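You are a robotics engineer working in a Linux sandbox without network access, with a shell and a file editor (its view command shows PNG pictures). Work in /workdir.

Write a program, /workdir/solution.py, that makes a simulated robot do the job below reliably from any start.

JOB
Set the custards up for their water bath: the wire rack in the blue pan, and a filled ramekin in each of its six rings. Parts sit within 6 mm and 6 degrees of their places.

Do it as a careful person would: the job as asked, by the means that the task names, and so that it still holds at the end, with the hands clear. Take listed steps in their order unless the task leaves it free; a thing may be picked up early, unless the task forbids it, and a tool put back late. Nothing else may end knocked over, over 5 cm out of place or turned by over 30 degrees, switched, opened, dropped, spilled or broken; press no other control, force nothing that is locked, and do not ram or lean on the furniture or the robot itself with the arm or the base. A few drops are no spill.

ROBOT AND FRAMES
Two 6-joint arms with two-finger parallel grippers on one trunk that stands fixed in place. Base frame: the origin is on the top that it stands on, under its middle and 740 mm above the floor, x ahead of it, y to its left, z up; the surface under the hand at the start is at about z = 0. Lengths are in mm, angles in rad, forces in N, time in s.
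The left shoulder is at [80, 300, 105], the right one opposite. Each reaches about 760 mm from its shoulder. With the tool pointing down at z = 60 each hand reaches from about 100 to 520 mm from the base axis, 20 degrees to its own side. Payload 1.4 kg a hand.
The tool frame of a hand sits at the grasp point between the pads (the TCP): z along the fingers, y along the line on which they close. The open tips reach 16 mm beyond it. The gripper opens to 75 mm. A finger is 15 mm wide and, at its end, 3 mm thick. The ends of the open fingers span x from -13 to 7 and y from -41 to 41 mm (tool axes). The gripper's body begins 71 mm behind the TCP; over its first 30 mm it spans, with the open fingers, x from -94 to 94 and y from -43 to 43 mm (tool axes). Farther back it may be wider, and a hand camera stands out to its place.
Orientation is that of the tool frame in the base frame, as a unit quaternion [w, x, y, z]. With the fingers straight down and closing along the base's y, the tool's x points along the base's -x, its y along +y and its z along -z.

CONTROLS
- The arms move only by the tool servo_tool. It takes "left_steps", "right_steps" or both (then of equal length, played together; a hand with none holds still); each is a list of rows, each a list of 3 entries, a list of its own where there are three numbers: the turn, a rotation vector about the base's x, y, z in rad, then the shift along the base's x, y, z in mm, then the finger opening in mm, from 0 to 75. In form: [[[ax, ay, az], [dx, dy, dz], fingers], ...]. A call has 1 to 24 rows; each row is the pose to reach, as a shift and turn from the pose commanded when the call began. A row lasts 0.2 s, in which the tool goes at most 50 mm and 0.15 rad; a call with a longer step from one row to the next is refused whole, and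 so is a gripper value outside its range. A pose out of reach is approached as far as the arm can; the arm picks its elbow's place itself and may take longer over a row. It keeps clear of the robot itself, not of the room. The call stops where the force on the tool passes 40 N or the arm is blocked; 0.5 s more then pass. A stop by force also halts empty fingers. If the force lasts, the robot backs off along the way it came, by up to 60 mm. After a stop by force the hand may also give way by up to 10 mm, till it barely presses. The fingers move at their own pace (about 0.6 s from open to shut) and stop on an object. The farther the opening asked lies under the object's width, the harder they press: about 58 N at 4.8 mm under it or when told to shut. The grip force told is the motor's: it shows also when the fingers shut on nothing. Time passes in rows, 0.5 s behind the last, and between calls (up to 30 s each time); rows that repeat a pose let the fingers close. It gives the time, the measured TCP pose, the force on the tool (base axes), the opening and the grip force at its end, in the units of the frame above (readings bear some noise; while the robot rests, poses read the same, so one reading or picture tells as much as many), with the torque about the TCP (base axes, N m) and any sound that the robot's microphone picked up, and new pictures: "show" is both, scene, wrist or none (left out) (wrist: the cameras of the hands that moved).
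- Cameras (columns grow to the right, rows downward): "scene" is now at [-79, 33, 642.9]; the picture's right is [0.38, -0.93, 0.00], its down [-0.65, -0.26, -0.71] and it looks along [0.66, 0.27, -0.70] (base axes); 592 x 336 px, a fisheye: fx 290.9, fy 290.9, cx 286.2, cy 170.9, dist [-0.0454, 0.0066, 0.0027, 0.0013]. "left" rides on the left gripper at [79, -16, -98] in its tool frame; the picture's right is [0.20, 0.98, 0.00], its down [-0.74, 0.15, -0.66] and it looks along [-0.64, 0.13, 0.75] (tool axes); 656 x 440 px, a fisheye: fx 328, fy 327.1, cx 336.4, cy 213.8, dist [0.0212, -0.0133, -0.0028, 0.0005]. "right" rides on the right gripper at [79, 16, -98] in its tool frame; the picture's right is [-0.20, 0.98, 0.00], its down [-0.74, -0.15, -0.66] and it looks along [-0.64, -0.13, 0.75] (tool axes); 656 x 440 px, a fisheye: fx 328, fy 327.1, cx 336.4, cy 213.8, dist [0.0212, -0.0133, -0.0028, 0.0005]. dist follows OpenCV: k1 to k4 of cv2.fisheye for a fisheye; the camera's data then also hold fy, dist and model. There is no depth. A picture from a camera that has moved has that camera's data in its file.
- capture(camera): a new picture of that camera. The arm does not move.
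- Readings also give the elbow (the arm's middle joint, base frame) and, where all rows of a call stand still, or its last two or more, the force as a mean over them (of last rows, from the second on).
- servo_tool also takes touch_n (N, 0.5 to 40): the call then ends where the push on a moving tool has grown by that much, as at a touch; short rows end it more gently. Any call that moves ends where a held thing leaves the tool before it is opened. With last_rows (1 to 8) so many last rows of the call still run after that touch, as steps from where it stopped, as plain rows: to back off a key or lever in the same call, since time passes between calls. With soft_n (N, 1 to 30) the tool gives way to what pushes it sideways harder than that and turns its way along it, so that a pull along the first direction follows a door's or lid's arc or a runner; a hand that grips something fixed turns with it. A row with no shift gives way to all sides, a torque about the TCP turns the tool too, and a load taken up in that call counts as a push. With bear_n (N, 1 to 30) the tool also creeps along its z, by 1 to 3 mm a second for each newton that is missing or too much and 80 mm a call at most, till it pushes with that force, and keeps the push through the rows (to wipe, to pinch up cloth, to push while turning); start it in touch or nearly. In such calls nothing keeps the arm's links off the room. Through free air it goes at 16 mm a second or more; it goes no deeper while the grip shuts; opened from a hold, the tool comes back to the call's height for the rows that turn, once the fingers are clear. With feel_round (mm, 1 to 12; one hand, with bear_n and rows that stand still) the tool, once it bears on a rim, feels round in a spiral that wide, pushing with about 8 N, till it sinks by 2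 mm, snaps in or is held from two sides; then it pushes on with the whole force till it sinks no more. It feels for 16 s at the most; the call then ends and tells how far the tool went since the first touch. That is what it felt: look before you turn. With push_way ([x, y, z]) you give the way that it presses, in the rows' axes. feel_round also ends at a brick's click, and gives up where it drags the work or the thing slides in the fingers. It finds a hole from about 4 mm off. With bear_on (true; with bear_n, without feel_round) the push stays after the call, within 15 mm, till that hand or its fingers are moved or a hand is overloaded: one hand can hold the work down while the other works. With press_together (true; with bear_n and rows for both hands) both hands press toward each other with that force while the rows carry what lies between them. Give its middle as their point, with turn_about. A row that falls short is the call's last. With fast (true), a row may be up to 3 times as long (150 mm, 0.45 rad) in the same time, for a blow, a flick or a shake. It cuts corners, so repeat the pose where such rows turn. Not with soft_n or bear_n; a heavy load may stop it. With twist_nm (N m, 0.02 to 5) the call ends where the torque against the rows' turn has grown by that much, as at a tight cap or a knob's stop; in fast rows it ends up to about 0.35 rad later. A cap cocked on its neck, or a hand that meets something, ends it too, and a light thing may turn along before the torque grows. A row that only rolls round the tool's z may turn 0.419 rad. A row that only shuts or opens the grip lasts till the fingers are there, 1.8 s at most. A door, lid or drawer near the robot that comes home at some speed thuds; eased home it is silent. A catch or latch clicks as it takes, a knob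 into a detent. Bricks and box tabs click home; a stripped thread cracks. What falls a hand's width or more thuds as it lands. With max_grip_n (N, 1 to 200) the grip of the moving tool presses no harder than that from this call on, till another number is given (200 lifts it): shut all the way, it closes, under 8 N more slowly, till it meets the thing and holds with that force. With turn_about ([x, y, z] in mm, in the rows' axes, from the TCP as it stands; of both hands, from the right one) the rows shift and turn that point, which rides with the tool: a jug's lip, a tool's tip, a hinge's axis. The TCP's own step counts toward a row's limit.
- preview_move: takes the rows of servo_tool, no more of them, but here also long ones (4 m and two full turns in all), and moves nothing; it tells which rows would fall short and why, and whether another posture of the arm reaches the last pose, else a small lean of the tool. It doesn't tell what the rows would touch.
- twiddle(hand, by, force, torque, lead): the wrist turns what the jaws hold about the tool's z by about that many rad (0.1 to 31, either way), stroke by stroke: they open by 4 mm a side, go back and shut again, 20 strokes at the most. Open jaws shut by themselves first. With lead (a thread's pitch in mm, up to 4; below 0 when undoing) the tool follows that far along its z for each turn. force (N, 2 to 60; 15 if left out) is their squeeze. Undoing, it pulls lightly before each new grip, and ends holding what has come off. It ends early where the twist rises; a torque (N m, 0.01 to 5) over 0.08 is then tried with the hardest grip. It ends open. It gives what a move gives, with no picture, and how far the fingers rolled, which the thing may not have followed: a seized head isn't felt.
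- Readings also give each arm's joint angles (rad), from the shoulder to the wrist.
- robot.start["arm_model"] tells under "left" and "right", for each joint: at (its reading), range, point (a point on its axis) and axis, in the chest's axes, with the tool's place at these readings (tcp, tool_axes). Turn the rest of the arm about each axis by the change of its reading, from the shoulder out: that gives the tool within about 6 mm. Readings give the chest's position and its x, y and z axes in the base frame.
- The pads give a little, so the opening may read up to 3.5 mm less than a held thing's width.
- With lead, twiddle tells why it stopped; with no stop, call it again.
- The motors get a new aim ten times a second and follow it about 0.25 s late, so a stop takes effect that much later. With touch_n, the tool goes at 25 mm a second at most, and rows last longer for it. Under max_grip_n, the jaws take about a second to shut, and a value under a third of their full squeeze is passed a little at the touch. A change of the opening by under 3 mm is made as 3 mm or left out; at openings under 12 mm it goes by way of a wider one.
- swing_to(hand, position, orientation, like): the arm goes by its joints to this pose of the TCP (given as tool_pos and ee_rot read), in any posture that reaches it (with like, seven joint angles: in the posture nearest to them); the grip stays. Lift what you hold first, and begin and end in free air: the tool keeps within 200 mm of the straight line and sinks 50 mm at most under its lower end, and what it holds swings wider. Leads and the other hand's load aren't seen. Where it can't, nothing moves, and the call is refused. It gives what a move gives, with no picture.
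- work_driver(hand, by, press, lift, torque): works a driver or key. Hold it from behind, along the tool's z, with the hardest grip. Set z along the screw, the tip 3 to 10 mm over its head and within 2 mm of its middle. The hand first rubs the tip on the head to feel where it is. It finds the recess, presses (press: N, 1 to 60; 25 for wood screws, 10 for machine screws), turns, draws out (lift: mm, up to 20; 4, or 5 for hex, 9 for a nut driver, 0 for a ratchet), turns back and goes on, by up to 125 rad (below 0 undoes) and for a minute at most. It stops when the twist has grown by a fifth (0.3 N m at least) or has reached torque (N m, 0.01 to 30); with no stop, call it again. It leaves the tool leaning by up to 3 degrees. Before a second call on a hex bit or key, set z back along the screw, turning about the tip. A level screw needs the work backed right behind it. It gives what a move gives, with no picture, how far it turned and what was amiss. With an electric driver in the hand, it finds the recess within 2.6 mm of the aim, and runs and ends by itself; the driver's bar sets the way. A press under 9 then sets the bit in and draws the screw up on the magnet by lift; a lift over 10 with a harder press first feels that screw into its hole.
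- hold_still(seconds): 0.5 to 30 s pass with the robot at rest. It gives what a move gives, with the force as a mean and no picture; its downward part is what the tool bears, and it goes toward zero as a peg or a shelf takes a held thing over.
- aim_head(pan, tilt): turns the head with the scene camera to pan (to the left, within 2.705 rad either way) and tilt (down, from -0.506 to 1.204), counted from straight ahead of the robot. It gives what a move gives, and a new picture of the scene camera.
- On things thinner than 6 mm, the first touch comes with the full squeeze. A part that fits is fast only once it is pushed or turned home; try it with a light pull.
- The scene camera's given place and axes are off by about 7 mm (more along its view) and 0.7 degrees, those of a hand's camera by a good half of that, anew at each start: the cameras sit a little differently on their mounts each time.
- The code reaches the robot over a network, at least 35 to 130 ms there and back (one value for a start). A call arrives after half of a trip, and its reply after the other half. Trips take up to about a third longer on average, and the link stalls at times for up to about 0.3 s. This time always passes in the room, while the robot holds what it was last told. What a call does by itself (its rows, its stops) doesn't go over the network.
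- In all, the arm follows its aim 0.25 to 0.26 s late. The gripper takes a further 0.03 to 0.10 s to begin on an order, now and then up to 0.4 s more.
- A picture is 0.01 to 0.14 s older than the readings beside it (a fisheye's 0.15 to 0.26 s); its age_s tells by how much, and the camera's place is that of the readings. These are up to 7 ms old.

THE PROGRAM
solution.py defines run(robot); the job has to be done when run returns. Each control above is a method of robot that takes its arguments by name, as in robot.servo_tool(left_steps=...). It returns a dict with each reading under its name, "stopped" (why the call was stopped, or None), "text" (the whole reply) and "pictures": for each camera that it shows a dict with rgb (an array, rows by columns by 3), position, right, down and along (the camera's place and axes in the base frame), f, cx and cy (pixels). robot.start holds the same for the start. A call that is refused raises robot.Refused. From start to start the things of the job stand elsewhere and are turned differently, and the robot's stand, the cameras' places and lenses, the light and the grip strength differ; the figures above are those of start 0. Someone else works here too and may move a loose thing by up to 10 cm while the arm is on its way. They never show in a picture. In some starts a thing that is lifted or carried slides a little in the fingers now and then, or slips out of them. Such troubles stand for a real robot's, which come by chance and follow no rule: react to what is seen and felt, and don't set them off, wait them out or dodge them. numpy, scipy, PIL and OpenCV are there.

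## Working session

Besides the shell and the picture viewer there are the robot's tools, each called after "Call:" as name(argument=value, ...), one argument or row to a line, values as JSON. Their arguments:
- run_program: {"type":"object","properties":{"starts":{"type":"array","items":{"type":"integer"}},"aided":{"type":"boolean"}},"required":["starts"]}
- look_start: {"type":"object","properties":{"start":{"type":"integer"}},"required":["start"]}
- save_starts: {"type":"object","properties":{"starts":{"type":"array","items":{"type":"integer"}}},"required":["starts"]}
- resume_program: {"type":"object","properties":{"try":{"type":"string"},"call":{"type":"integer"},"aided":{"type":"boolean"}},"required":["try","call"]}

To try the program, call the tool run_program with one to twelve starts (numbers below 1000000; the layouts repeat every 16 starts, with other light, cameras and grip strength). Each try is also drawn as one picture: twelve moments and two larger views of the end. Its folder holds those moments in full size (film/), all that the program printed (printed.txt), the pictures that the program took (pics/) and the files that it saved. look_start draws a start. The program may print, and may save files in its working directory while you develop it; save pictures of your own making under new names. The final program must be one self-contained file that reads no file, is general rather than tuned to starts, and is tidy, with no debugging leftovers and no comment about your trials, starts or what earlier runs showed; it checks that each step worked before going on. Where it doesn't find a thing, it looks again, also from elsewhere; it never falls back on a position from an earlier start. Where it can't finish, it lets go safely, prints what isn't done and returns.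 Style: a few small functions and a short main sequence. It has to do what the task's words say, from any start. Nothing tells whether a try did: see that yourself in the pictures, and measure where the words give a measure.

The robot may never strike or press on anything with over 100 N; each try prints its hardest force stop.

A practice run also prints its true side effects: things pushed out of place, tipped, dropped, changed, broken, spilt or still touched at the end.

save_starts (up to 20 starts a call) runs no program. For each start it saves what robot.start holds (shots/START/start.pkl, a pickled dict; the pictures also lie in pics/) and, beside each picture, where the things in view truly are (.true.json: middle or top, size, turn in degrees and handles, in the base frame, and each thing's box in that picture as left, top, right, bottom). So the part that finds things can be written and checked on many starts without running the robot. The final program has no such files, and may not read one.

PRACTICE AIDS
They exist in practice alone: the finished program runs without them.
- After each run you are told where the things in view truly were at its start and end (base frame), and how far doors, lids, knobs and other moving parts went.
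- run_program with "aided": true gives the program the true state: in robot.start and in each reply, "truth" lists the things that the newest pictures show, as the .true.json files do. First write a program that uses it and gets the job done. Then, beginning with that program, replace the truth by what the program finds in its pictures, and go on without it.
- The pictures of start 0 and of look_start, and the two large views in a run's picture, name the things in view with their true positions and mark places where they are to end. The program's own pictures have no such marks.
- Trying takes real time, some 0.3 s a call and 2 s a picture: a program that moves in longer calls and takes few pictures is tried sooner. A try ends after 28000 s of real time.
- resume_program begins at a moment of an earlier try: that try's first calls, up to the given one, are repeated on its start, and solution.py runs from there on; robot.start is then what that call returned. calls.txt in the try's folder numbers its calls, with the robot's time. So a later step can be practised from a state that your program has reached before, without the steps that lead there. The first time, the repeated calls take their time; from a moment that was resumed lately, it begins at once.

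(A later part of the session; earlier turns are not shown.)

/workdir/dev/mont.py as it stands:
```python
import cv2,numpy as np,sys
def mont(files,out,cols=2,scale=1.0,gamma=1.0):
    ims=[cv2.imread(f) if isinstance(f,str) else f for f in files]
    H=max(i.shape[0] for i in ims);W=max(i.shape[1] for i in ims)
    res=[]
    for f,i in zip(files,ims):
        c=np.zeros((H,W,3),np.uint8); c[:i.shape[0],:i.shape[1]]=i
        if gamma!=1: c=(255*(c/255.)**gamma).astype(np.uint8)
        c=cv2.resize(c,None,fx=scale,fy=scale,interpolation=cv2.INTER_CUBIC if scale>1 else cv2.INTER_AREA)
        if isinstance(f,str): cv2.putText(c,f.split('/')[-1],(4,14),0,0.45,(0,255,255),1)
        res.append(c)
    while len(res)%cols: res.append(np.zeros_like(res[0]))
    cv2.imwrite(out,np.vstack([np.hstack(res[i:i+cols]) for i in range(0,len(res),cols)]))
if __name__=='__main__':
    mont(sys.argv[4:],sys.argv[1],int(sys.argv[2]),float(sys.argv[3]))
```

Call:
run_program(
  starts=[112,113,114,115,116,117,118,119],
  aided=true,
)

```text
start 112: the program ran to its end; ended at 1157 s after 729 calls; force stops 0; side effects: none; picture: runs/035_start112/film.png
truly, at the start (base frame, mm): enamel pan middle [395.0, 216.0, 25.0], turned -91.0 degrees; wire rack middle [358.0, 568.0, 47.0], turned -3.0 degrees; filled ramekin middle [194.0, -211.0, 31.0], turned -54.0 degrees; filled ramekin middle [355.0, -171.0, 34.0], turned -76.0 degrees; filled ramekin middle [472.0, -189.0, 34.0], turned -53.0 degrees; filled ramekin middle [174.0, 28.0, 24.0], turned -96.0 degrees; filled ramekin middle [373.0, -53.0, 34.0], turned -7.0 degrees; filled ramekin middle [491.0, -72.0, 34.0], turned 16.0 degrees; ramekin board middle [364.0, -112.0, 5.0], turned -99.0 degrees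; bath leaflet middle [623.0, 230.0, 133.0], turned -90.0 degrees
truly, at the end (base frame, mm): enamel pan middle [395.0, 216.0, 25.0], turned -91.0 degrees; wire rack middle [395.0, 217.0, 51.0], turned -91.0 degrees; filled ramekin middle [449.0, 109.0, 37.0], turned 79.0 degrees; filled ramekin middle [342.0, 326.0, 37.0], turned 85.0 degrees; filled ramekin middle [339.0, 110.0, 37.0], turned 44.0 degrees; filled ramekin middle [451.0, 325.0, 37.0], turned -22.0 degrees; filled ramekin middle [450.0, 219.0, 37.0], turned 68.0 degrees; filled ramekin middle [340.0, 216.0, 37.0], turned 130.0 degrees; ramekin board middle [364.0, -112.0, 5.0], turned -99.0 degrees
Setback: cannot see the rack
Setback: dropped on purpose
Setback: dropped on purpose
Setback: dropped on purpose
Setback: dropped on purpose
Setback: dropped on purpose
The rack and all six ramekins are set.

start 113: the program crashed; ended at 1862 s after 957 calls; force stops 0; side effects: none; picture: runs/035_start113/film.png
truly, at the start (base frame, mm): enamel pan middle [376.0, 221.0, 25.0], turned -89.0 degrees; wire rack middle [354.0, 580.0, 47.0], turned -5.0 degrees; filled ramekin middle [211.0, -231.0, 24.0], turned -176.0 degrees; filled ramekin middle [345.0, -165.0, 34.0], turned -75.0 degrees; filled ramekin middle [537.0, -241.0, 29.0], turned 157.0 degrees; filled ramekin middle [178.0, 101.0, 24.0], turned 7.0 degrees; filled ramekin middle [361.0, -47.0, 34.0], turned -6.0 degrees; filled ramekin middle [479.0, -64.0, 34.0], turned 17.0 degrees; ramekin board middle [353.0, -106.0, 5.0], turned -98.0 degrees; bath leaflet middle [623.0, 230.0, 133.0], turned -90.0 degrees
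truly, at the end (base frame, mm): enamel pan middle [376.0, 221.0, 25.0], turned -89.0 degrees; wire rack middle [376.0, 220.0, 51.0], turned -90.0 degrees; filled ramekin middle [433.0, 113.0, 37.0], turned -65.0 degrees; filled ramekin middle [109.0, 149.0, 24.0], turned 73.0 degrees; filled ramekin middle [322.0, 220.0, 37.0], turned -53.0 degrees; filled ramekin middle [429.0, 329.0, 37.0], turned 73.0 degrees; filled ramekin middle [431.0, 222.0, 37.0], turned 57.0 degrees; filled ramekin middle [322.0, 328.0, 37.0], turned -163.0 degrees; bath leaflet middle [654.0, 177.0, 133.0], turned -90.0 degrees; ramekin board middle [353.0, -106.0, 5.0], turned -98.0 degrees
Setback: dropped on purpose
Setback: dropped on purpose
Setback: dropped on purpose
Setback: dropped on purpose
Setback: a ramekin is not where it was seen
Setback: dropped on purpose
Setback: a ramekin is not where it was seen
Setback: cannot find another ramekin
Setback: cannot find another ramekin
Setback: cannot find another ramekin
Setback: a ramekin is not where it was seen
Setback: cannot find another ramekin
Setback: cannot find another ramekin
Setback: cannot find another ramekin
Setback: a ramekin is not where it was seen
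Setback: a ramekin is not where it was seen
too many setbacks

start 114: the program ran to its end; ended at 1052 s after 666 calls; force stops 0; side effects: none; picture: runs/035_start114/film.png
truly, at the start (base frame, mm): enamel pan middle [369.0, 240.0, 25.0], turned -88.0 degrees; wire rack middle [353.0, 549.0, 47.0], turned 0.0 degrees; filled ramekin middle [165.0, -206.0, 30.0], turned 12.0 degrees; filled ramekin middle [326.0, -152.0, 34.0], turned -75.0 degrees; filled ramekin middle [468.0, -247.0, 30.0], turned 55.0 degrees; filled ramekin middle [188.0, 108.0, 24.0], turned -96.0 degrees; filled ramekin middle [344.0, -35.0, 34.0], turned -6.0 degrees; filled ramekin middle [528.0, -106.0, 30.0], turned -141.0 degrees; bath leaflet middle [630.0, 223.0, 133.0], turned -89.0 degrees; ramekin board middle [335.0, -93.0, 5.0], turned -98.0 degrees
truly, at the end (base frame, mm): enamel pan middle [369.0, 240.0, 25.0], turned -88.0 degrees; wire rack middle [369.0, 241.0, 51.0], turned -89.0 degrees; filled ramekin middle [424.0, 133.0, 37.0], turned 34.0 degrees; filled ramekin middle [313.0, 348.0, 37.0], turned 23.0 degrees; filled ramekin middle [317.0, 131.0, 37.0], turned 164.0 degrees; filled ramekin middle [420.0, 352.0, 37.0], turned -27.0 degrees; filled ramekin middle [422.0, 242.0, 37.0], turned 66.0 degrees; filled ramekin middle [315.0, 240.0, 37.0], turned 12.0 degrees; ramekin board middle [335.0, -93.0, 5.0], turned -98.0 degrees
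Setback: dropped on purpose
Setback: dropped on purpose
Setback: dropped on purpose
Setback: dropped on purpose
Setback: dropped on purpose
The rack and all six ramekins are set.

start 115: the program crashed; ended at 1194 s after 746 calls; force stops 0; side effects: none; picture: runs/035_start115/film.png
truly, at the start (base frame, mm): enamel pan middle [370.0, 217.0, 25.0], turned -89.0 degrees; wire rack middle [341.0, 539.0, 47.0], turned 5.0 degrees; filled ramekin middle [227.0, -235.0, 30.0], turned -98.0 degrees; filled ramekin middle [338.0, -238.0, 30.0], turned 91.0 degrees; filled ramekin middle [509.0, -221.0, 34.0], turned 65.0 degrees; filled ramekin middle [242.0, -38.0, 34.0], turned -25.0 degrees; filled ramekin middle [360.0, -47.0, 34.0], turned -2.0 degrees; filled ramekin middle [479.0, -55.0, 34.0], turned 21.0 degrees; ramekin board middle [356.0, -106.0, 5.0], turned -94.0 degrees; bath leaflet middle [623.0, 230.0, 133.0], turned -90.0 degrees
truly, at the end (base frame, mm): enamel pan middle [390.0, 240.0, 25.0], turned -91.0 degrees; wire rack middle [396.0, 246.0, 51.0], turned -91.0 degrees; filled ramekin middle [449.0, 137.0, 37.0], turned -49.0 degrees; filled ramekin middle [345.0, 355.0, 37.0], turned -81.0 degrees; filled ramekin middle [509.0, -221.0, 34.0], turned 65.0 degrees; filled ramekin middle [452.0, 353.0, 37.0], turned 42.0 degrees; filled ramekin middle [338.0, 246.0, 48.0], turned 73.0 degrees; filled ramekin middle [451.0, 245.0, 37.0], turned -64.0 degrees; bath leaflet middle [623.0, 230.0, 133.0], turned -90.0 degrees; ramekin board middle [356.0, -106.0, 5.0], turned -94.0 degrees
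Setback: the rack does not sit in the middle of the pan
Setback: the rack does not sit in the middle of the pan
Setback: dropped on purpose
Setback: the hand is held up
Setback: the hand is held up
Setback: the hand is held up
Setback: dropped on purpose
Setback: cannot tell whether ring 5 is empty
Setback: a ramekin is not where it was seen
Setback: cannot tell whether ring 5 is empty
Setback: cannot tell whether ring 5 is empty
Setback: a ramekin is not where it was seen
Setback: cannot tell whether ring 5 is empty
Setback: cannot tell whether ring 5 is empty
Setback: a ramekin is not where it was seen
Setback: cannot tell whether ring 5 is empty
too many setbacks

start 116: the program crashed; ended at 883 s after 568 calls; force stops 0; side effects: none; picture: runs/035_start116/film.png
truly, at the start (base frame, mm): enamel pan middle [389.0, 224.0, 25.0], turned -90.0 degrees; wire rack middle [344.0, 558.0, 47.0], turned 5.0 degrees; filled ramekin middle [181.0, -256.0, 24.0], turned 100.0 degrees; filled ramekin middle [385.0, -153.0, 34.0], turned -1.0 degrees; filled ramekin middle [539.0, -187.0, 30.0], turned 67.0 degrees; filled ramekin middle [126.0, 8.0, 24.0], turned 7.0 degrees; filled ramekin middle [337.0, -42.0, 34.0], turned 4.0 degrees; filled ramekin middle [494.0, -64.0, 34.0], turned 174.0 degrees; ramekin board middle [339.0, -102.0, 5.0], turned -88.0 degrees; bath leaflet middle [627.0, 212.0, 133.0], turned -91.0 degrees
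truly, at the end (base frame, mm): enamel pan middle [389.0, 224.0, 25.0], turned -90.0 degrees; wire rack middle [390.0, 222.0, 51.0], turned -90.0 degrees; filled ramekin middle [447.0, 115.0, 37.0], turned -1.0 degrees; filled ramekin middle [332.0, 220.0, 49.0], turned 127.0 degrees; filled ramekin middle [539.0, -187.0, 30.0], turned 67.0 degrees; filled ramekin middle [444.0, 330.0, 37.0], turned 164.0 degrees; filled ramekin middle [445.0, 222.0, 37.0], turned 73.0 degrees; filled ramekin middle [336.0, 330.0, 37.0], turned 12.0 degrees; bath leaflet middle [627.0, 212.0, 133.0], turned -91.0 degrees; ramekin board middle [339.0, -102.0, 5.0], turned -88.0 degrees
Setback: dropped on purpose
Setback: dropped on purpose
Setback: dropped on purpose
Setback: dropped on purpose
Setback: cannot tell whether ring 5 is empty
Setback: a ramekin is not where it was seen
Setback: cannot tell whether ring 5 is empty
Setback: cannot tell whether ring 5 is empty
Setback: a ramekin is not where it was seen
Setback: cannot tell whether ring 5 is empty
Setback: cannot tell whether ring 5 is empty
Setback: a ramekin is not where it was seen
Setback: cannot tell whether ring 5 is empty
Setback: cannot tell whether ring 5 is empty
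Setback: a ramekin is not where it was seen
Setback: cannot tell whether ring 5 is empty
too many setbacks

start 117: the program ran to its end; ended at 994 s after 651 calls; force stops 0; side effects: none; picture: runs/035_start117/film.png
truly, at the start (base frame, mm): enamel pan middle [391.0, 242.0, 25.0], turned -89.0 degrees; wire rack middle [344.0, 550.0, 47.0], turned 1.0 degrees; filled ramekin middle [191.0, -228.0, 30.0], turned -33.0 degrees; filled ramekin middle [354.0, -242.0, 30.0], turned -84.0 degrees; filled ramekin middle [542.0, -225.0, 31.0], turned 31.0 degrees; filled ramekin middle [233.0, -8.0, 34.0], turned -95.0 degrees; filled ramekin middle [371.0, -46.0, 34.0], turned 0.0 degrees; filled ramekin middle [490.0, -50.0, 34.0], turned 23.0 degrees; ramekin board middle [369.0, -105.0, 5.0], turned -92.0 degrees; bath leaflet middle [628.0, 245.0, 133.0], turned -91.0 degrees
truly, at the end (base frame, mm): enamel pan middle [391.0, 242.0, 25.0], turned -89.0 degrees; wire rack middle [395.0, 242.0, 51.0], turned -89.0 degrees; filled ramekin middle [447.0, 245.0, 37.0], turned 122.0 degrees; filled ramekin middle [341.0, 241.0, 37.0], turned 7.0 degrees; filled ramekin middle [342.0, 134.0, 37.0], turned 136.0 degrees; filled ramekin middle [454.0, 135.0, 37.0], turned -17.0 degrees; filled ramekin middle [447.0, 352.0, 37.0], turned 158.0 degrees; filled ramekin middle [339.0, 349.0, 37.0], turned -126.0 degrees; ramekin board middle [369.0, -105.0, 5.0], turned -92.0 degrees
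Setback: dropped on purpose
Setback: dropped on purpose
Setback: dropped on purpose
Setback: dropped on purpose
Setback: dropped on purpose
The rack and all six ramekins are set.

start 118: the program ran to its end; ended at 1138 s after 774 calls; force stops 0; side effects: none; picture: runs/035_start118/film.png
truly, at the start (base frame, mm): enamel pan middle [391.0, 218.0, 25.0], turned -90.0 degrees; wire rack middle [346.0, 577.0, 47.0], turned -5.0 degrees; filled ramekin middle [249.0, -154.0, 34.0], turned -90.0 degrees; filled ramekin middle [368.0, -154.0, 34.0], turned -67.0 degrees; filled ramekin middle [496.0, -234.0, 29.0], turned 12.0 degrees; filled ramekin middle [173.0, 19.0, 29.0], turned -34.0 degrees; filled ramekin middle [368.0, -36.0, 34.0], turned 2.0 degrees; filled ramekin middle [487.0, -36.0, 34.0], turned 25.0 degrees; bath leaflet middle [623.0, 230.0, 133.0], turned -90.0 degrees; ramekin board middle [368.0, -95.0, 5.0], turned -90.0 degrees
truly, at the end (base frame, mm): enamel pan middle [391.0, 218.0, 25.0], turned -90.0 degrees; wire rack middle [389.0, 217.0, 51.0], turned -89.0 degrees; filled ramekin middle [445.0, 110.0, 37.0], turned -59.0 degrees; filled ramekin middle [335.0, 218.0, 37.0], turned 24.0 degrees; filled ramekin middle [336.0, 110.0, 37.0], turned 113.0 degrees; filled ramekin middle [443.0, 326.0, 37.0], turned 99.0 degrees; filled ramekin middle [444.0, 216.0, 37.0], turned 105.0 degrees; filled ramekin middle [334.0, 325.0, 37.0], turned -143.0 degrees; ramekin board middle [368.0, -95.0, 5.0], turned -90.0 degrees
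Setback: dropped on purpose
Setback: stopped in row 8 (left hand): the held thing left the tool; the commanded pose is now the measured one
Setback: dropped on purpose
Setback: stopped in row 4 (left hand): the held thing left the tool; the commanded pose is now the measured one
Setback: dropped on purpose
Setback: dropped on purpose
Setback: dropped on purpose
The rack and all six ramekins are set.

start 119: the program ran to its end; ended at 982 s after 652 calls; force stops 0; side effects: none; picture: runs/035_start119/film.png
truly, at the start (base frame, mm): enamel pan middle [329.0, 200.0, 25.0], turned -87.0 degrees; wire rack middle [328.0, 522.0, 47.0], turned 3.0 degrees; filled ramekin middle [210.0, -229.0, 34.0], turned 158.0 degrees; filled ramekin middle [343.0, -223.0, 34.0], turned 165.0 degrees; filled ramekin middle [465.0, -261.0, 34.0], turned -111.0 degrees; filled ramekin middle [227.0, -79.0, 34.0], turned -28.0 degrees; filled ramekin middle [345.0, -93.0, 34.0], turned -5.0 degrees; filled ramekin middle [463.0, -107.0, 34.0], turned 18.0 degrees; ramekin board middle [338.0, -152.0, 5.0], turned -97.0 degrees; bath leaflet middle [573.0, 180.0, 133.0], turned -90.0 degrees
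truly, at the end (base frame, mm): enamel pan middle [329.0, 200.0, 25.0], turned -87.0 degrees; wire rack middle [330.0, 200.0, 51.0], turned -87.0 degrees; filled ramekin middle [390.0, 95.0, 37.0], turned -132.0 degrees; filled ramekin middle [277.0, 197.0, 37.0], turned -98.0 degrees; filled ramekin middle [283.0, 89.0, 37.0], turned -11.0 degrees; filled ramekin middle [379.0, 311.0, 37.0], turned 61.0 degrees; filled ramekin middle [385.0, 203.0, 37.0], turned 110.0 degrees; filled ramekin middle [270.0, 306.0, 37.0], turned 174.0 degrees; ramekin board middle [338.0, -152.0, 5.0], turned -97.0 degrees; bath leaflet middle [573.0, 180.0, 133.0], turned -90.0 degrees
Setback: dropped on purpose
Setback: dropped on purpose
Setback: cannot see the ramekin
Setback: dropped on purpose
Setback: dropped on purpose
Setback: dropped on purpose
The rack and all six ramekins are set.
```

```bash
cd /workdir; for s in 113 115 116; do echo == $s; grep -nE "^DROP|^SETB|^FILL|^RELAY" runs/035_start$s/log.txt | cut -c1-110 | head -24; done
```

```text
== 113
111:FILL 0 [185.4  96.   50.9   1.5   0.9  -0. ]
205:RELAY right [374.5 -55.5  52.7   0.    0.    0. ] [155.  40.  49.   0.   0.   0.]
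235:DROP right [155.7  31.4  97.2   0.1  -0.1  74.1]
239:SETBACK 212.2 dropped on purpose
259:FILL 1 [159.3  22.7  50.2   1.8  -0.1   0. ]
298:DROP left [429.2 220.4 123.5   0.1   0.3 -42.3]
302:SETBACK 332.6 dropped on purpose
325:RELAY right [ 214.3 -237.3   51.6    1.1   -1.3    0. ] [155.  40.  49.   0.   0.   0.]
348:DROP right [ 228.3 -111.9  132.9   -0.1   -0.    47.9]
352:SETBACK 345.2 dropped on purpose
371:FILL 2 [ 236.3 -121.5   51.9    0.8   -0.1    0. ]
458:RELAY right [ 356.3 -176.    52.     0.9   -0.6    0. ] [155.  40.  49.   0.   0.   0.]
500:FILL 3 [155.   40.1  48.7   0.4  -0.4  74.3]
525:DROP left [231.1 146.8 160.4  -0.    0.2 -39.4]
529:SETBACK 577.9 dropped on purpose
544:RELAY right [494.7 -73.6  53.2   0.   -0.4   0. ] [155.  40.  49.   0.   0.   0.]
585:FILL 3 [155.   40.   48.5  -0.1  -0.6  74.4]
654:FILL 4 [321.2 208.5  40.1  49.8   0.1  -0.2]
662:SETBACK 714.3 a ramekin is not where it was seen
679:RELAY right [ 550.4 -254.2   51.9    7.8    0.8   -0.8] [155.  40.  49.   0.   0.   0.]
720:FILL 4 [155.   40.5  48.   -0.   -0.5  74.3]
751:DROP left [309.4 225.8 132.4  -0.2  -0.4 -19.3]
755:SETBACK 818.5 dropped on purpose
839:RELAY left [710.   91.8  57.3  15.9   0.   -0. ] [155.  55.  49.   0.   0.   0.]
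== 115
87:SETBACK 111.4 the rack does not sit in the middle of the pan
142:SETBACK 182.0 the rack does not sit in the middle of the pan
182:FILL 0 [258.5 -37.6  51.2   1.7   0.1  -0. ]
281:RELAY right [374.  -48.9  53.8  -1.9  -5.1  -0.3] [155.  40.  49.   0.   0.   0.]
323:FILL 1 [155.1  40.3  49.1   0.3  -0.5  74.2]
349:DROP left [295.8 199.1 131.6  -0.    0.  -24.5]
353:SETBACK 411.4 dropped on purpose
370:RELAY right [ 237.6 -235.7   50.5    2.    -6.6    0.1] [155.  40.  49.   0.   0.   0.]
410:FILL 1 [155.   40.3  49.4   0.5  -0.7  74. ]
434:SETBACK 509.4 the hand is held up
468:FILL 1 [169.4  45.8  49.5   3.9   1.3  -0. ]
491:SETBACK 585.1 the hand is held up
525:RELAY right [497.4 -56.5  53.4   3.5   0.2   0. ] [140. -95.  49.   0.   0.   0.]
567:FILL 1 [140.1 -94.9  48.1  -0.2  -0.5 128.5]
594:SETBACK 726.4 the hand is held up
626:FILL 1 [150.3 -88.6  48.8   3.   -1.1   0. ]
647:DROP left [ 177.2  -20.   137.5   -1.1   -1.2 -109.8]
651:SETBACK 802.7 dropped on purpose
668:RELAY right [108.3  -5.5  48.9   5.3  -0.2  -0. ] [275. -80.  49.   0.   0.   0.]
706:FILL 1 [275.2 -79.8  55.7   0.   -0.4  45.5]
791:FILL 2 [172.1  52.5  50.2   4.    0.6  -0. ]
876:RELAY right [ 347.9 -239.8   51.5    1.4   -6.5    0.1] [155.  40.  49.   0.   0.   0.]
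917:FILL 3 [153.7  40.5  49.4   0.2  -0.6  74.4]
989:SETBACK 1144.5 cannot tell whether ring 5 is empty
== 116
112:FILL 0 [138.3  11.1  48.7   5.3   0.4  -0. ]
192:FILL 1 [351.6 -38.7  53.1   4.6   0.6   0. ]
284:RELAY right [ 399.9 -150.6   51.     2.2   -0.8    0. ] [155.  55.  49.   0.   0.   0.]
325:FILL 2 [154.9  55.4  48.7   0.1  -0.3  75. ]
356:DROP left [377.9 145.9 156.5   0.3  -0.1 -13.2]
360:SETBACK 399.4 dropped on purpose
373:FILL 2 [380.1 146.6  84.7   2.3  -0.5   0. ]
405:DROP left [400.  135.3 154.9   0.4  -0.5   3.9]
409:SETBACK 439.8 dropped on purpose
422:FILL 2 [400.2 136.6  85.1  -0.5   0.3  -0.2]
446:DROP left [318.7 175.3 160.6  -0.4  -0.9 -25.1]
450:SETBACK 476.2 dropped on purpose
468:RELAY right [ 191.3 -250.4   50.2    2.3   -2.2    0. ] [155.  55.  49.   0.   0.   0.]
507:FILL 2 [156.1  54.9  48.   -0.2  -0.  149.8]
593:FILL 3 [343.  182.7  55.9  -3.8   3.5   0.5]
619:DROP left [293.5 187.7 155.2  -0.5   0.3 -25.9]
623:SETBACK 661.5 dropped on purpose
653:RELAY right [503.4 -53.4  54.5   0.5   0.2   0. ] [155.  55.  49.   0.   0.   0.]
696:FILL 3 [154.1  54.9  48.9   0.1  -0.5  75.1]
770:SETBACK 816.2 cannot tell whether ring 5 is empty
781:FILL 4 [343.6 227.9  69.5  30.   14.9  -3.3]
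791:SETBACK 824.7 a ramekin is not where it was seen
801:SETBACK 829.4 cannot tell whether ring 5 is empty
812:SETBACK 833.9 cannot tell whether ring 5 is empty
```

```bash
cd /workdir; sed -n 520,540p runs/035_start113/log.txt | cut -c1-140; sed -n 645,662p runs/035_start113/log.txt| cut -c1-140; sed -n 749,790p runs/035_start113/log.txt | grep -v "^    \."| cut -c1-140; echo; sed -n 349,369p runs/035_start115/log.txt | cut -c1-140;  sed -n 426,436p runs/035_start115/log.txt | cut -c1-160; echo; sed -n 760,791p runs/035_start116/log.txt | cut -c1-140
```

```text
    . l t 568.3 n 25 at [187.9  69.8 136.7] miss [ 0.7 -1.1 -0.  -2.2 -5.5  3.7] F [-1.0, 1.3, -3.5] w 4.1  
  snap 109 ramekin
ramekin 0.97 87 [187.9  70.1 136.8  -0.4  -0.1 -60. ] d [-0.7  0.7 -0.  -0.   0.3  0.1]
    . l t 571.1 n 5 at [189.4  69.9 161.7] miss [ 0.2 -0.4  0.2  1.5 -0.3  0.3] F [-1.3, 1.4, -4.9] w 4.1  
    . l t 572.9 n 6 at [231.1 146.8 160.4] miss [-0.4  0.3 -0.2  1.2 -3.6  0.1] F [1.6, -3.2, 0.1] w 4.1  
DROP left [231.1 146.8 160.4  -0.    0.2 -39.4]
    . l t 574.9 n 4 at [229.5 146.2 158.1] miss [-0.   0.8 -0.1 -1.6 -0.5 -1.9] F [-0.3, 0.3, -1.3] w 14.1  
    . l t 576.3 n 4 at [203.1 119.5 179.8] miss [-0.2 -1.6  0.2  2.5  4.   4.7] F [-0.5, 1.4, -2.0] w 14.1  
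    . l t 577.9 n 4 at [203.7 119.4 180.8] miss [ 0.2 -0.4  0.3  0.7 -0.2  1. ] F [-0.4, 1.1, -1.2] w 0.0  
SETBACK 577.9 dropped on purpose
    . l t 580.2 n 9 at [301.9 335.2 151.5] miss [ 0.5 -0.  -0.2 -0.6  0.4  1.5] F [-2.4, -1.9, -2.4] w 0.0  
  snap 110 rack
rack 0.88 291 [375.2 220.8   3.    0.2  -0.1 -89.7] d [ 0.1  0.  -0.1 -0.8  0.2  0.6]
  snap 111 seated
RING 3 0.33 53 [-1.6 -2.4  5.2] 0.33
  snap 112 cups
BARE 3 0.89 32
    . l t 585.6 n 12 at [245.  483.7 149.4] miss [-0.7 -0.1 -0.2  1.1 -0.3 -0.7] F [0.1, 0.6, 0.6] w 0.0  
   cup? 0.88 112 [ 550.2 -254.1   51.9    7.9    1.    -0.8]
   cup? 0.96 127 [451.6 330.7  53.   -0.3   0.    0. ]
   cup? 0.98 129 [452.8 220.3  52.4  -0.2  -0.2   0. ]
    . l t 709.1 n 6 at [300.8 227.8 149.5] miss [-0.2  0.7 -0.6 -1.4  2.1 -0.5] F [0.0, 0.7, 0.0] w 22.6  
  snap 136 rack
rack 0.86 220 [374.9 221.1   2.7   0.2   0.1 -89.9] d [-0.   0.1  0.1 -0.2  1.4 -0.1]
  snap 137 seated
RING 4 0.28 46 [ 2.7  3.  -2.7] 0.28
   cup? 0.99 130 [320.8 328.8  62.    1.5   0.9  -0. ]
   cup? 0.97 44 [426.6 224.8  63.4   1.5   2.2  -0. ]
   cup? 0.9 63 [321.2 208.5  40.1  49.8   0.1  -0.2]
  snap 138 cups
FILL 4 [321.2 208.5  40.1  49.8   0.1  -0.2]
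    . l t 713.2 n 4 at [294.4 217.5 151.1] miss [ 0.1  0.1  0.4  1.5 -1.   1.1] F [2.4, 0.3, 0.9] w 22.6  
   cup? 0.98 130 [320.6 328.5  61.4   1.    0.8  -0. ]
   cup? 0.9 109 [427.5 330.2  60.3   0.7   0.9  -0. ]
   cup? 0.93 58 [427.6 223.6  61.7   1.5   3.3  -0. ]
   cup? 1.0 34 [441.2 106.8  52.4   0.2   1.    0. ]
   cup? 0.74 92 [297.7 316.6  77.1 -13.7   1.3   0. ]
  snap 139 cups
SETBACK 714.3 a ramekin is not where it was seen
rack 0.87 177 [375.1 220.5   1.9   0.9   0.  -89.5] d [ 0.2  0.1  0.2  0.2 -1.3 -0.7]
DROP left [309.4 225.8 132.4  -0.2  -0.4 -19.3]
SETBACK 818.5 dropped on purpose
  snap 158 rack
rack 0.87 237 [374.7 220.4   2.5   0.3   0.  -89.8] d [-0.  -0.6 -0.4 -0.3 -0.1  0.6]
  snap 159 seated
RING 4 0.99 163 [-0.9  1.1 -0.5] 0.63
  snap 160 rack
rack 0.88 135 [374.8 221.9   2.5   0.6   0.2 -89.8] d [-0.2  0.2  0.1  0.1  1.5  0. ]
  snap 161 seated
RING 5 0.37 60 [-4.6  3.5 -1.7] 0.31
   cup? 0.92 117 [321.1 222.4  63.2   2.6   1.6  -0. ]
   cup? 0.94 53 [439.5 115.5  53.1  -3.6   4.4   0.1]
   cup? 0.76 34 [408.6  60.4  49.4  11.   -2.5   0. ]
  snap 162 cups
BARE 5 0.84 37
   cup? 0.98 131 [341.4 329.3  53.   -0.1  -0.1   0. ]
   cup? 0.98 129 [340.5 218.9  53.1  -0.1  -0.4  -0. ]
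   cup? 0.95 124 [452.1 330.9  52.8   0.   -0.    0. ]
   cup? 0.98 129 [452.4 220.2  52.5  -0.5  -0.2  -0. ]
   cup? 0.91 120 [451.5 106.7  53.6  -0.5  -1.4  -0. ]
  snap 163 cups
   cup? 1.0 132 [340.  327.1  53.7  -0.1  -0.5  -0. ]
   cup? 0.99 133 [339.4 217.2  53.6  -0.3  -0.1  -0. ]
   cup? 0.97 129 [451.9 218.4  53.1  -0.5  -0.2  -0. ]
   cup? 0.98 127 [451.1 328.3  53.2  -0.3  -0.3  -0. ]
   cup? 0.94 124 [451.7 105.4  53.5  -1.   -0.9  -0. ]
  snap 164 cups
   cup? 0.96 128 [339.7 331.   53.2  -0.    0.    0. ]
   cup? 0.99 132 [339.7 220.8  52.6   0.2  -0.4   0. ]
   cup? 0.97 129 [450.  221.8  52.8   0.1   0.1   0. ]
   cup? 0.96 126 [450.1 332.3  52.8  -0.   -0.2   0. ]
   cup? 0.92 122 [448.6 108.5  53.8  -1.1  -1.1  -0. ]
   cup? 0.69 90 [615.6 244.7  52.6   2.7 -12.9   0.6]
  snap 165 cups

DROP left [295.8 199.1 131.6  -0.    0.  -24.5]
    . l t 408.4 n 4 at [295.7 197.6 132.6] miss [-0.8  0.2  0.1 -0.3 -1.3  0.2] F [-1.3, -0.3, -2.8] w 13.8  
    . l t 409.8 n 4 at [312.3 236.3 151.4] miss [-0.2 -0.9  0.1  2.8 -0.2  4. ] F [-1.6, -0.5, -2.2] w 13.8  
    . l t 411.4 n 4 at [312.  235.6 151.4] miss [ 0.1 -0.  -0.2 -0.2 -0.9 -0. ] F [-1.3, 0.1, -1.5] w 0.0  
SETBACK 411.4 dropped on purpose
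    . l t 413.2 n 6 at [410.3 231.8 151.8] miss [-0.3 -0.3  0.5  0.2 -0.9  1.9] F [-6.5, 1.9, -4.3] w 0.0  
  snap 73 rack
rack 0.84 214 [374.2 220.4   3.6   0.1  -0.1 -89.3] d [ 0.1 -0.1 -0.   2.3  0.4 -0.3]
  snap 74 seated
RING 1 0.37 59 [ 1.4 -5.7  8.4] 0.16
   cup? 0.97 118 [426.4 327.5  63.5   0.4   0.2   0. ]
  snap 75 cups
BARE 1 0.89 40
    . l t 419.4 n 14 at [245.2 484.3 148.9] miss [-0.6  0.7 -1.1  1.5  0.5 -1.4] F [0.7, -1.4, -0.3] w 0.0  
   cup? 0.98 129 [ 237.6 -235.7   50.5    2.    -6.6    0.1]
   cup? 0.98 129 [ 347.9 -239.6   51.3    1.1   -6.3    0.1]
   cup? 0.99 129 [ 523.9 -224.2   52.3    0.6   -1.3    0. ]
   cup? 0.88 116 [449.2 333.3  54.5  -2.3   3.8   0.3]
   cup? 0.92 120 [497.5 -56.6  53.4   3.7   0.2   0. ]
   cup? 0.67 86 [625.4 121.1  54.3   5.   -1.1   0. ]
  snap 76 cups
    . l t 497.4 n 7 at [158.8  47.5  67.3] miss [ 1.4 -0.4  0.1  0.8  3.  -6.4] F [-1.3, 2.6, -3.7] w 4.6  
  snap 87 ramekin
ramekin 0.94 93 [158.5  48.   65.2  -2.   -2.9 -69. ] d [ 1.4 -2.4 -0.1 -0.3  0.5 -2. ]
    . l t 500.8 n 8 at [160.9  48.5 132.9] miss [ 0.6 -0.4  0.4  2.3  0.6 -1.7] F [-1.5, 1.6, -5.4] w 4.6  
    . l t 502.6 n 6 at [190.3  73.5 133.5] miss [-0.  -0.  -0.1  0.3 -1.4  1.6] F [0.6, -2.0, -1.4] w 4.6  
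  snap 88 ramekin
ramekin 0.84 82 [190.2  73.3 133.4  -0.7  -0.2 -60.1] d [ 0.2 -0.7  0.  -0.1 -0.1 -0.2]
    . l t 509.4 n 15 at [312.4 209.6 156.6] miss [ -9.8   2.3  -1.8 -27.3 -30.4  15.6] F [0.9, 0.4, -2.8] w 4.6  
SETBACK 509.4 the hand is held up
    . l t 513.6 n 18 at [191.3  75.6 133.4] miss [-0.2 -0.   0.   1.3  2.5 -0.1] F [0.4, 1.3, -3.0] w 4.6  
    . l t 515.4 n 6 at [162.   47.9 133.5] miss [-0.1 -0.3  0.1  1.  -0.5  0.9] F [-0.9, 2.2, -4.2] w 4.6  

RING 3 0.9 151 [-0.6  3.  -1.6] 1.35
    . l t 815.2 n 6 at [314.3 227.9 149.7] miss [-0.5  0.3 -0.2 -2.7 -0.2 -0.3] F [-0.9, 1.2, -1.1] w 22.4  
  snap 159 rack
rack 0.86 220 [390.  221.4   3.3  -0.1   0.2 -90. ] d [-0.2 -0.  -0.2 -0.3 -1.5  0.6]
  snap 160 seated
RING 4 0.39 66 [ -0.2 -10.1   0.2] 0.55
   cup? 0.97 126 [334.1 328.3  61.9  -2.3  -2.3  -0. ]
   cup? 0.94 44 [445.2 222.7  61.1  -0.2   0.8   0. ]
  snap 161 cups
BARE 4 0.27 10
SETBACK 816.2 cannot tell whether ring 5 is empty
    . l t 819.5 n 7 at [322.3 236.9 149.8] miss [ 0.3 -0.2  0.4  1.5  2.2 -0.2] F [-1.7, 0.3, -0.8] w 22.4  
  snap 162 rack
rack 0.88 200 [389.4 222.    2.7   0.5   0.1 -90.1] d [ 0.1  0.6 -0.1 -0.5  0.6 -0.6]
  snap 163 seated
RING 4 0.44 74 [ -0.8 -13.6   9.6] 0.68
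   cup? 0.93 106 [343.6 227.9  69.5  30.   14.9  -3.3]
   cup? 0.93 94 [334.9 330.6  63.   -0.    1.2   0. ]
   cup? 0.93 60 [440.6 223.6  64.2  -0.8   1.   -0. ]
   cup? 0.7 41 [426.4 191.7  51.    6.6   1.2   0. ]
  snap 164 cups
FILL 4 [343.6 227.9  69.5  30.   14.9  -3.3]
    . l t 823.6 n 7 at [316.  232.5 150.4] miss [-0.1  0.1 -0.9  1.4 -2.8  0.4] F [0.5, -0.6, -1.3] w 22.4  
   cup? 0.96 125 [334.  330.   62.5  -2.2  -2.4  -0. ]
   cup? 0.93 94 [453.7 340.3  49.4  -5.6  -0.5   0. ]
   cup? 0.68 70 [331.9 235.1 103.8  21.   13.4  -2.8]
   cup? 0.95 56 [459.8 105.6  48.   -4.4   0.9   0.1]
   cup? 0.96 43 [445.  225.8  62.2   0.    1.1   0. ]
   cup? 0.93 91 [455.  338.1  49.2  -4.   -4.   -0.1]
   cup? 0.96 44 [451.7 222.4  56.3  -0.9  -0.2  -0. ]
  snap 165 cups
SETBACK 824.7 a ramekin is not where it was seen
```

```bash
cd /workdir; python3 - <<'E'
import sys; sys.path.insert(0,'/workdir/dev')
from mont import *
L=[('035_start113',138),('035_start113',163),('035_start113',166),('035_start115',76),('035_start115',75),('035_start116',161),('035_start116',164),('035_start116',165),('035_start113',113)]
mont([cv2.imread(f'/workdir/runs/{r}/v{i:03d}.jpg') for r,i in L],'/workdir/pics/a.png',3,0.8)
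E
```

```text
(no output)
```

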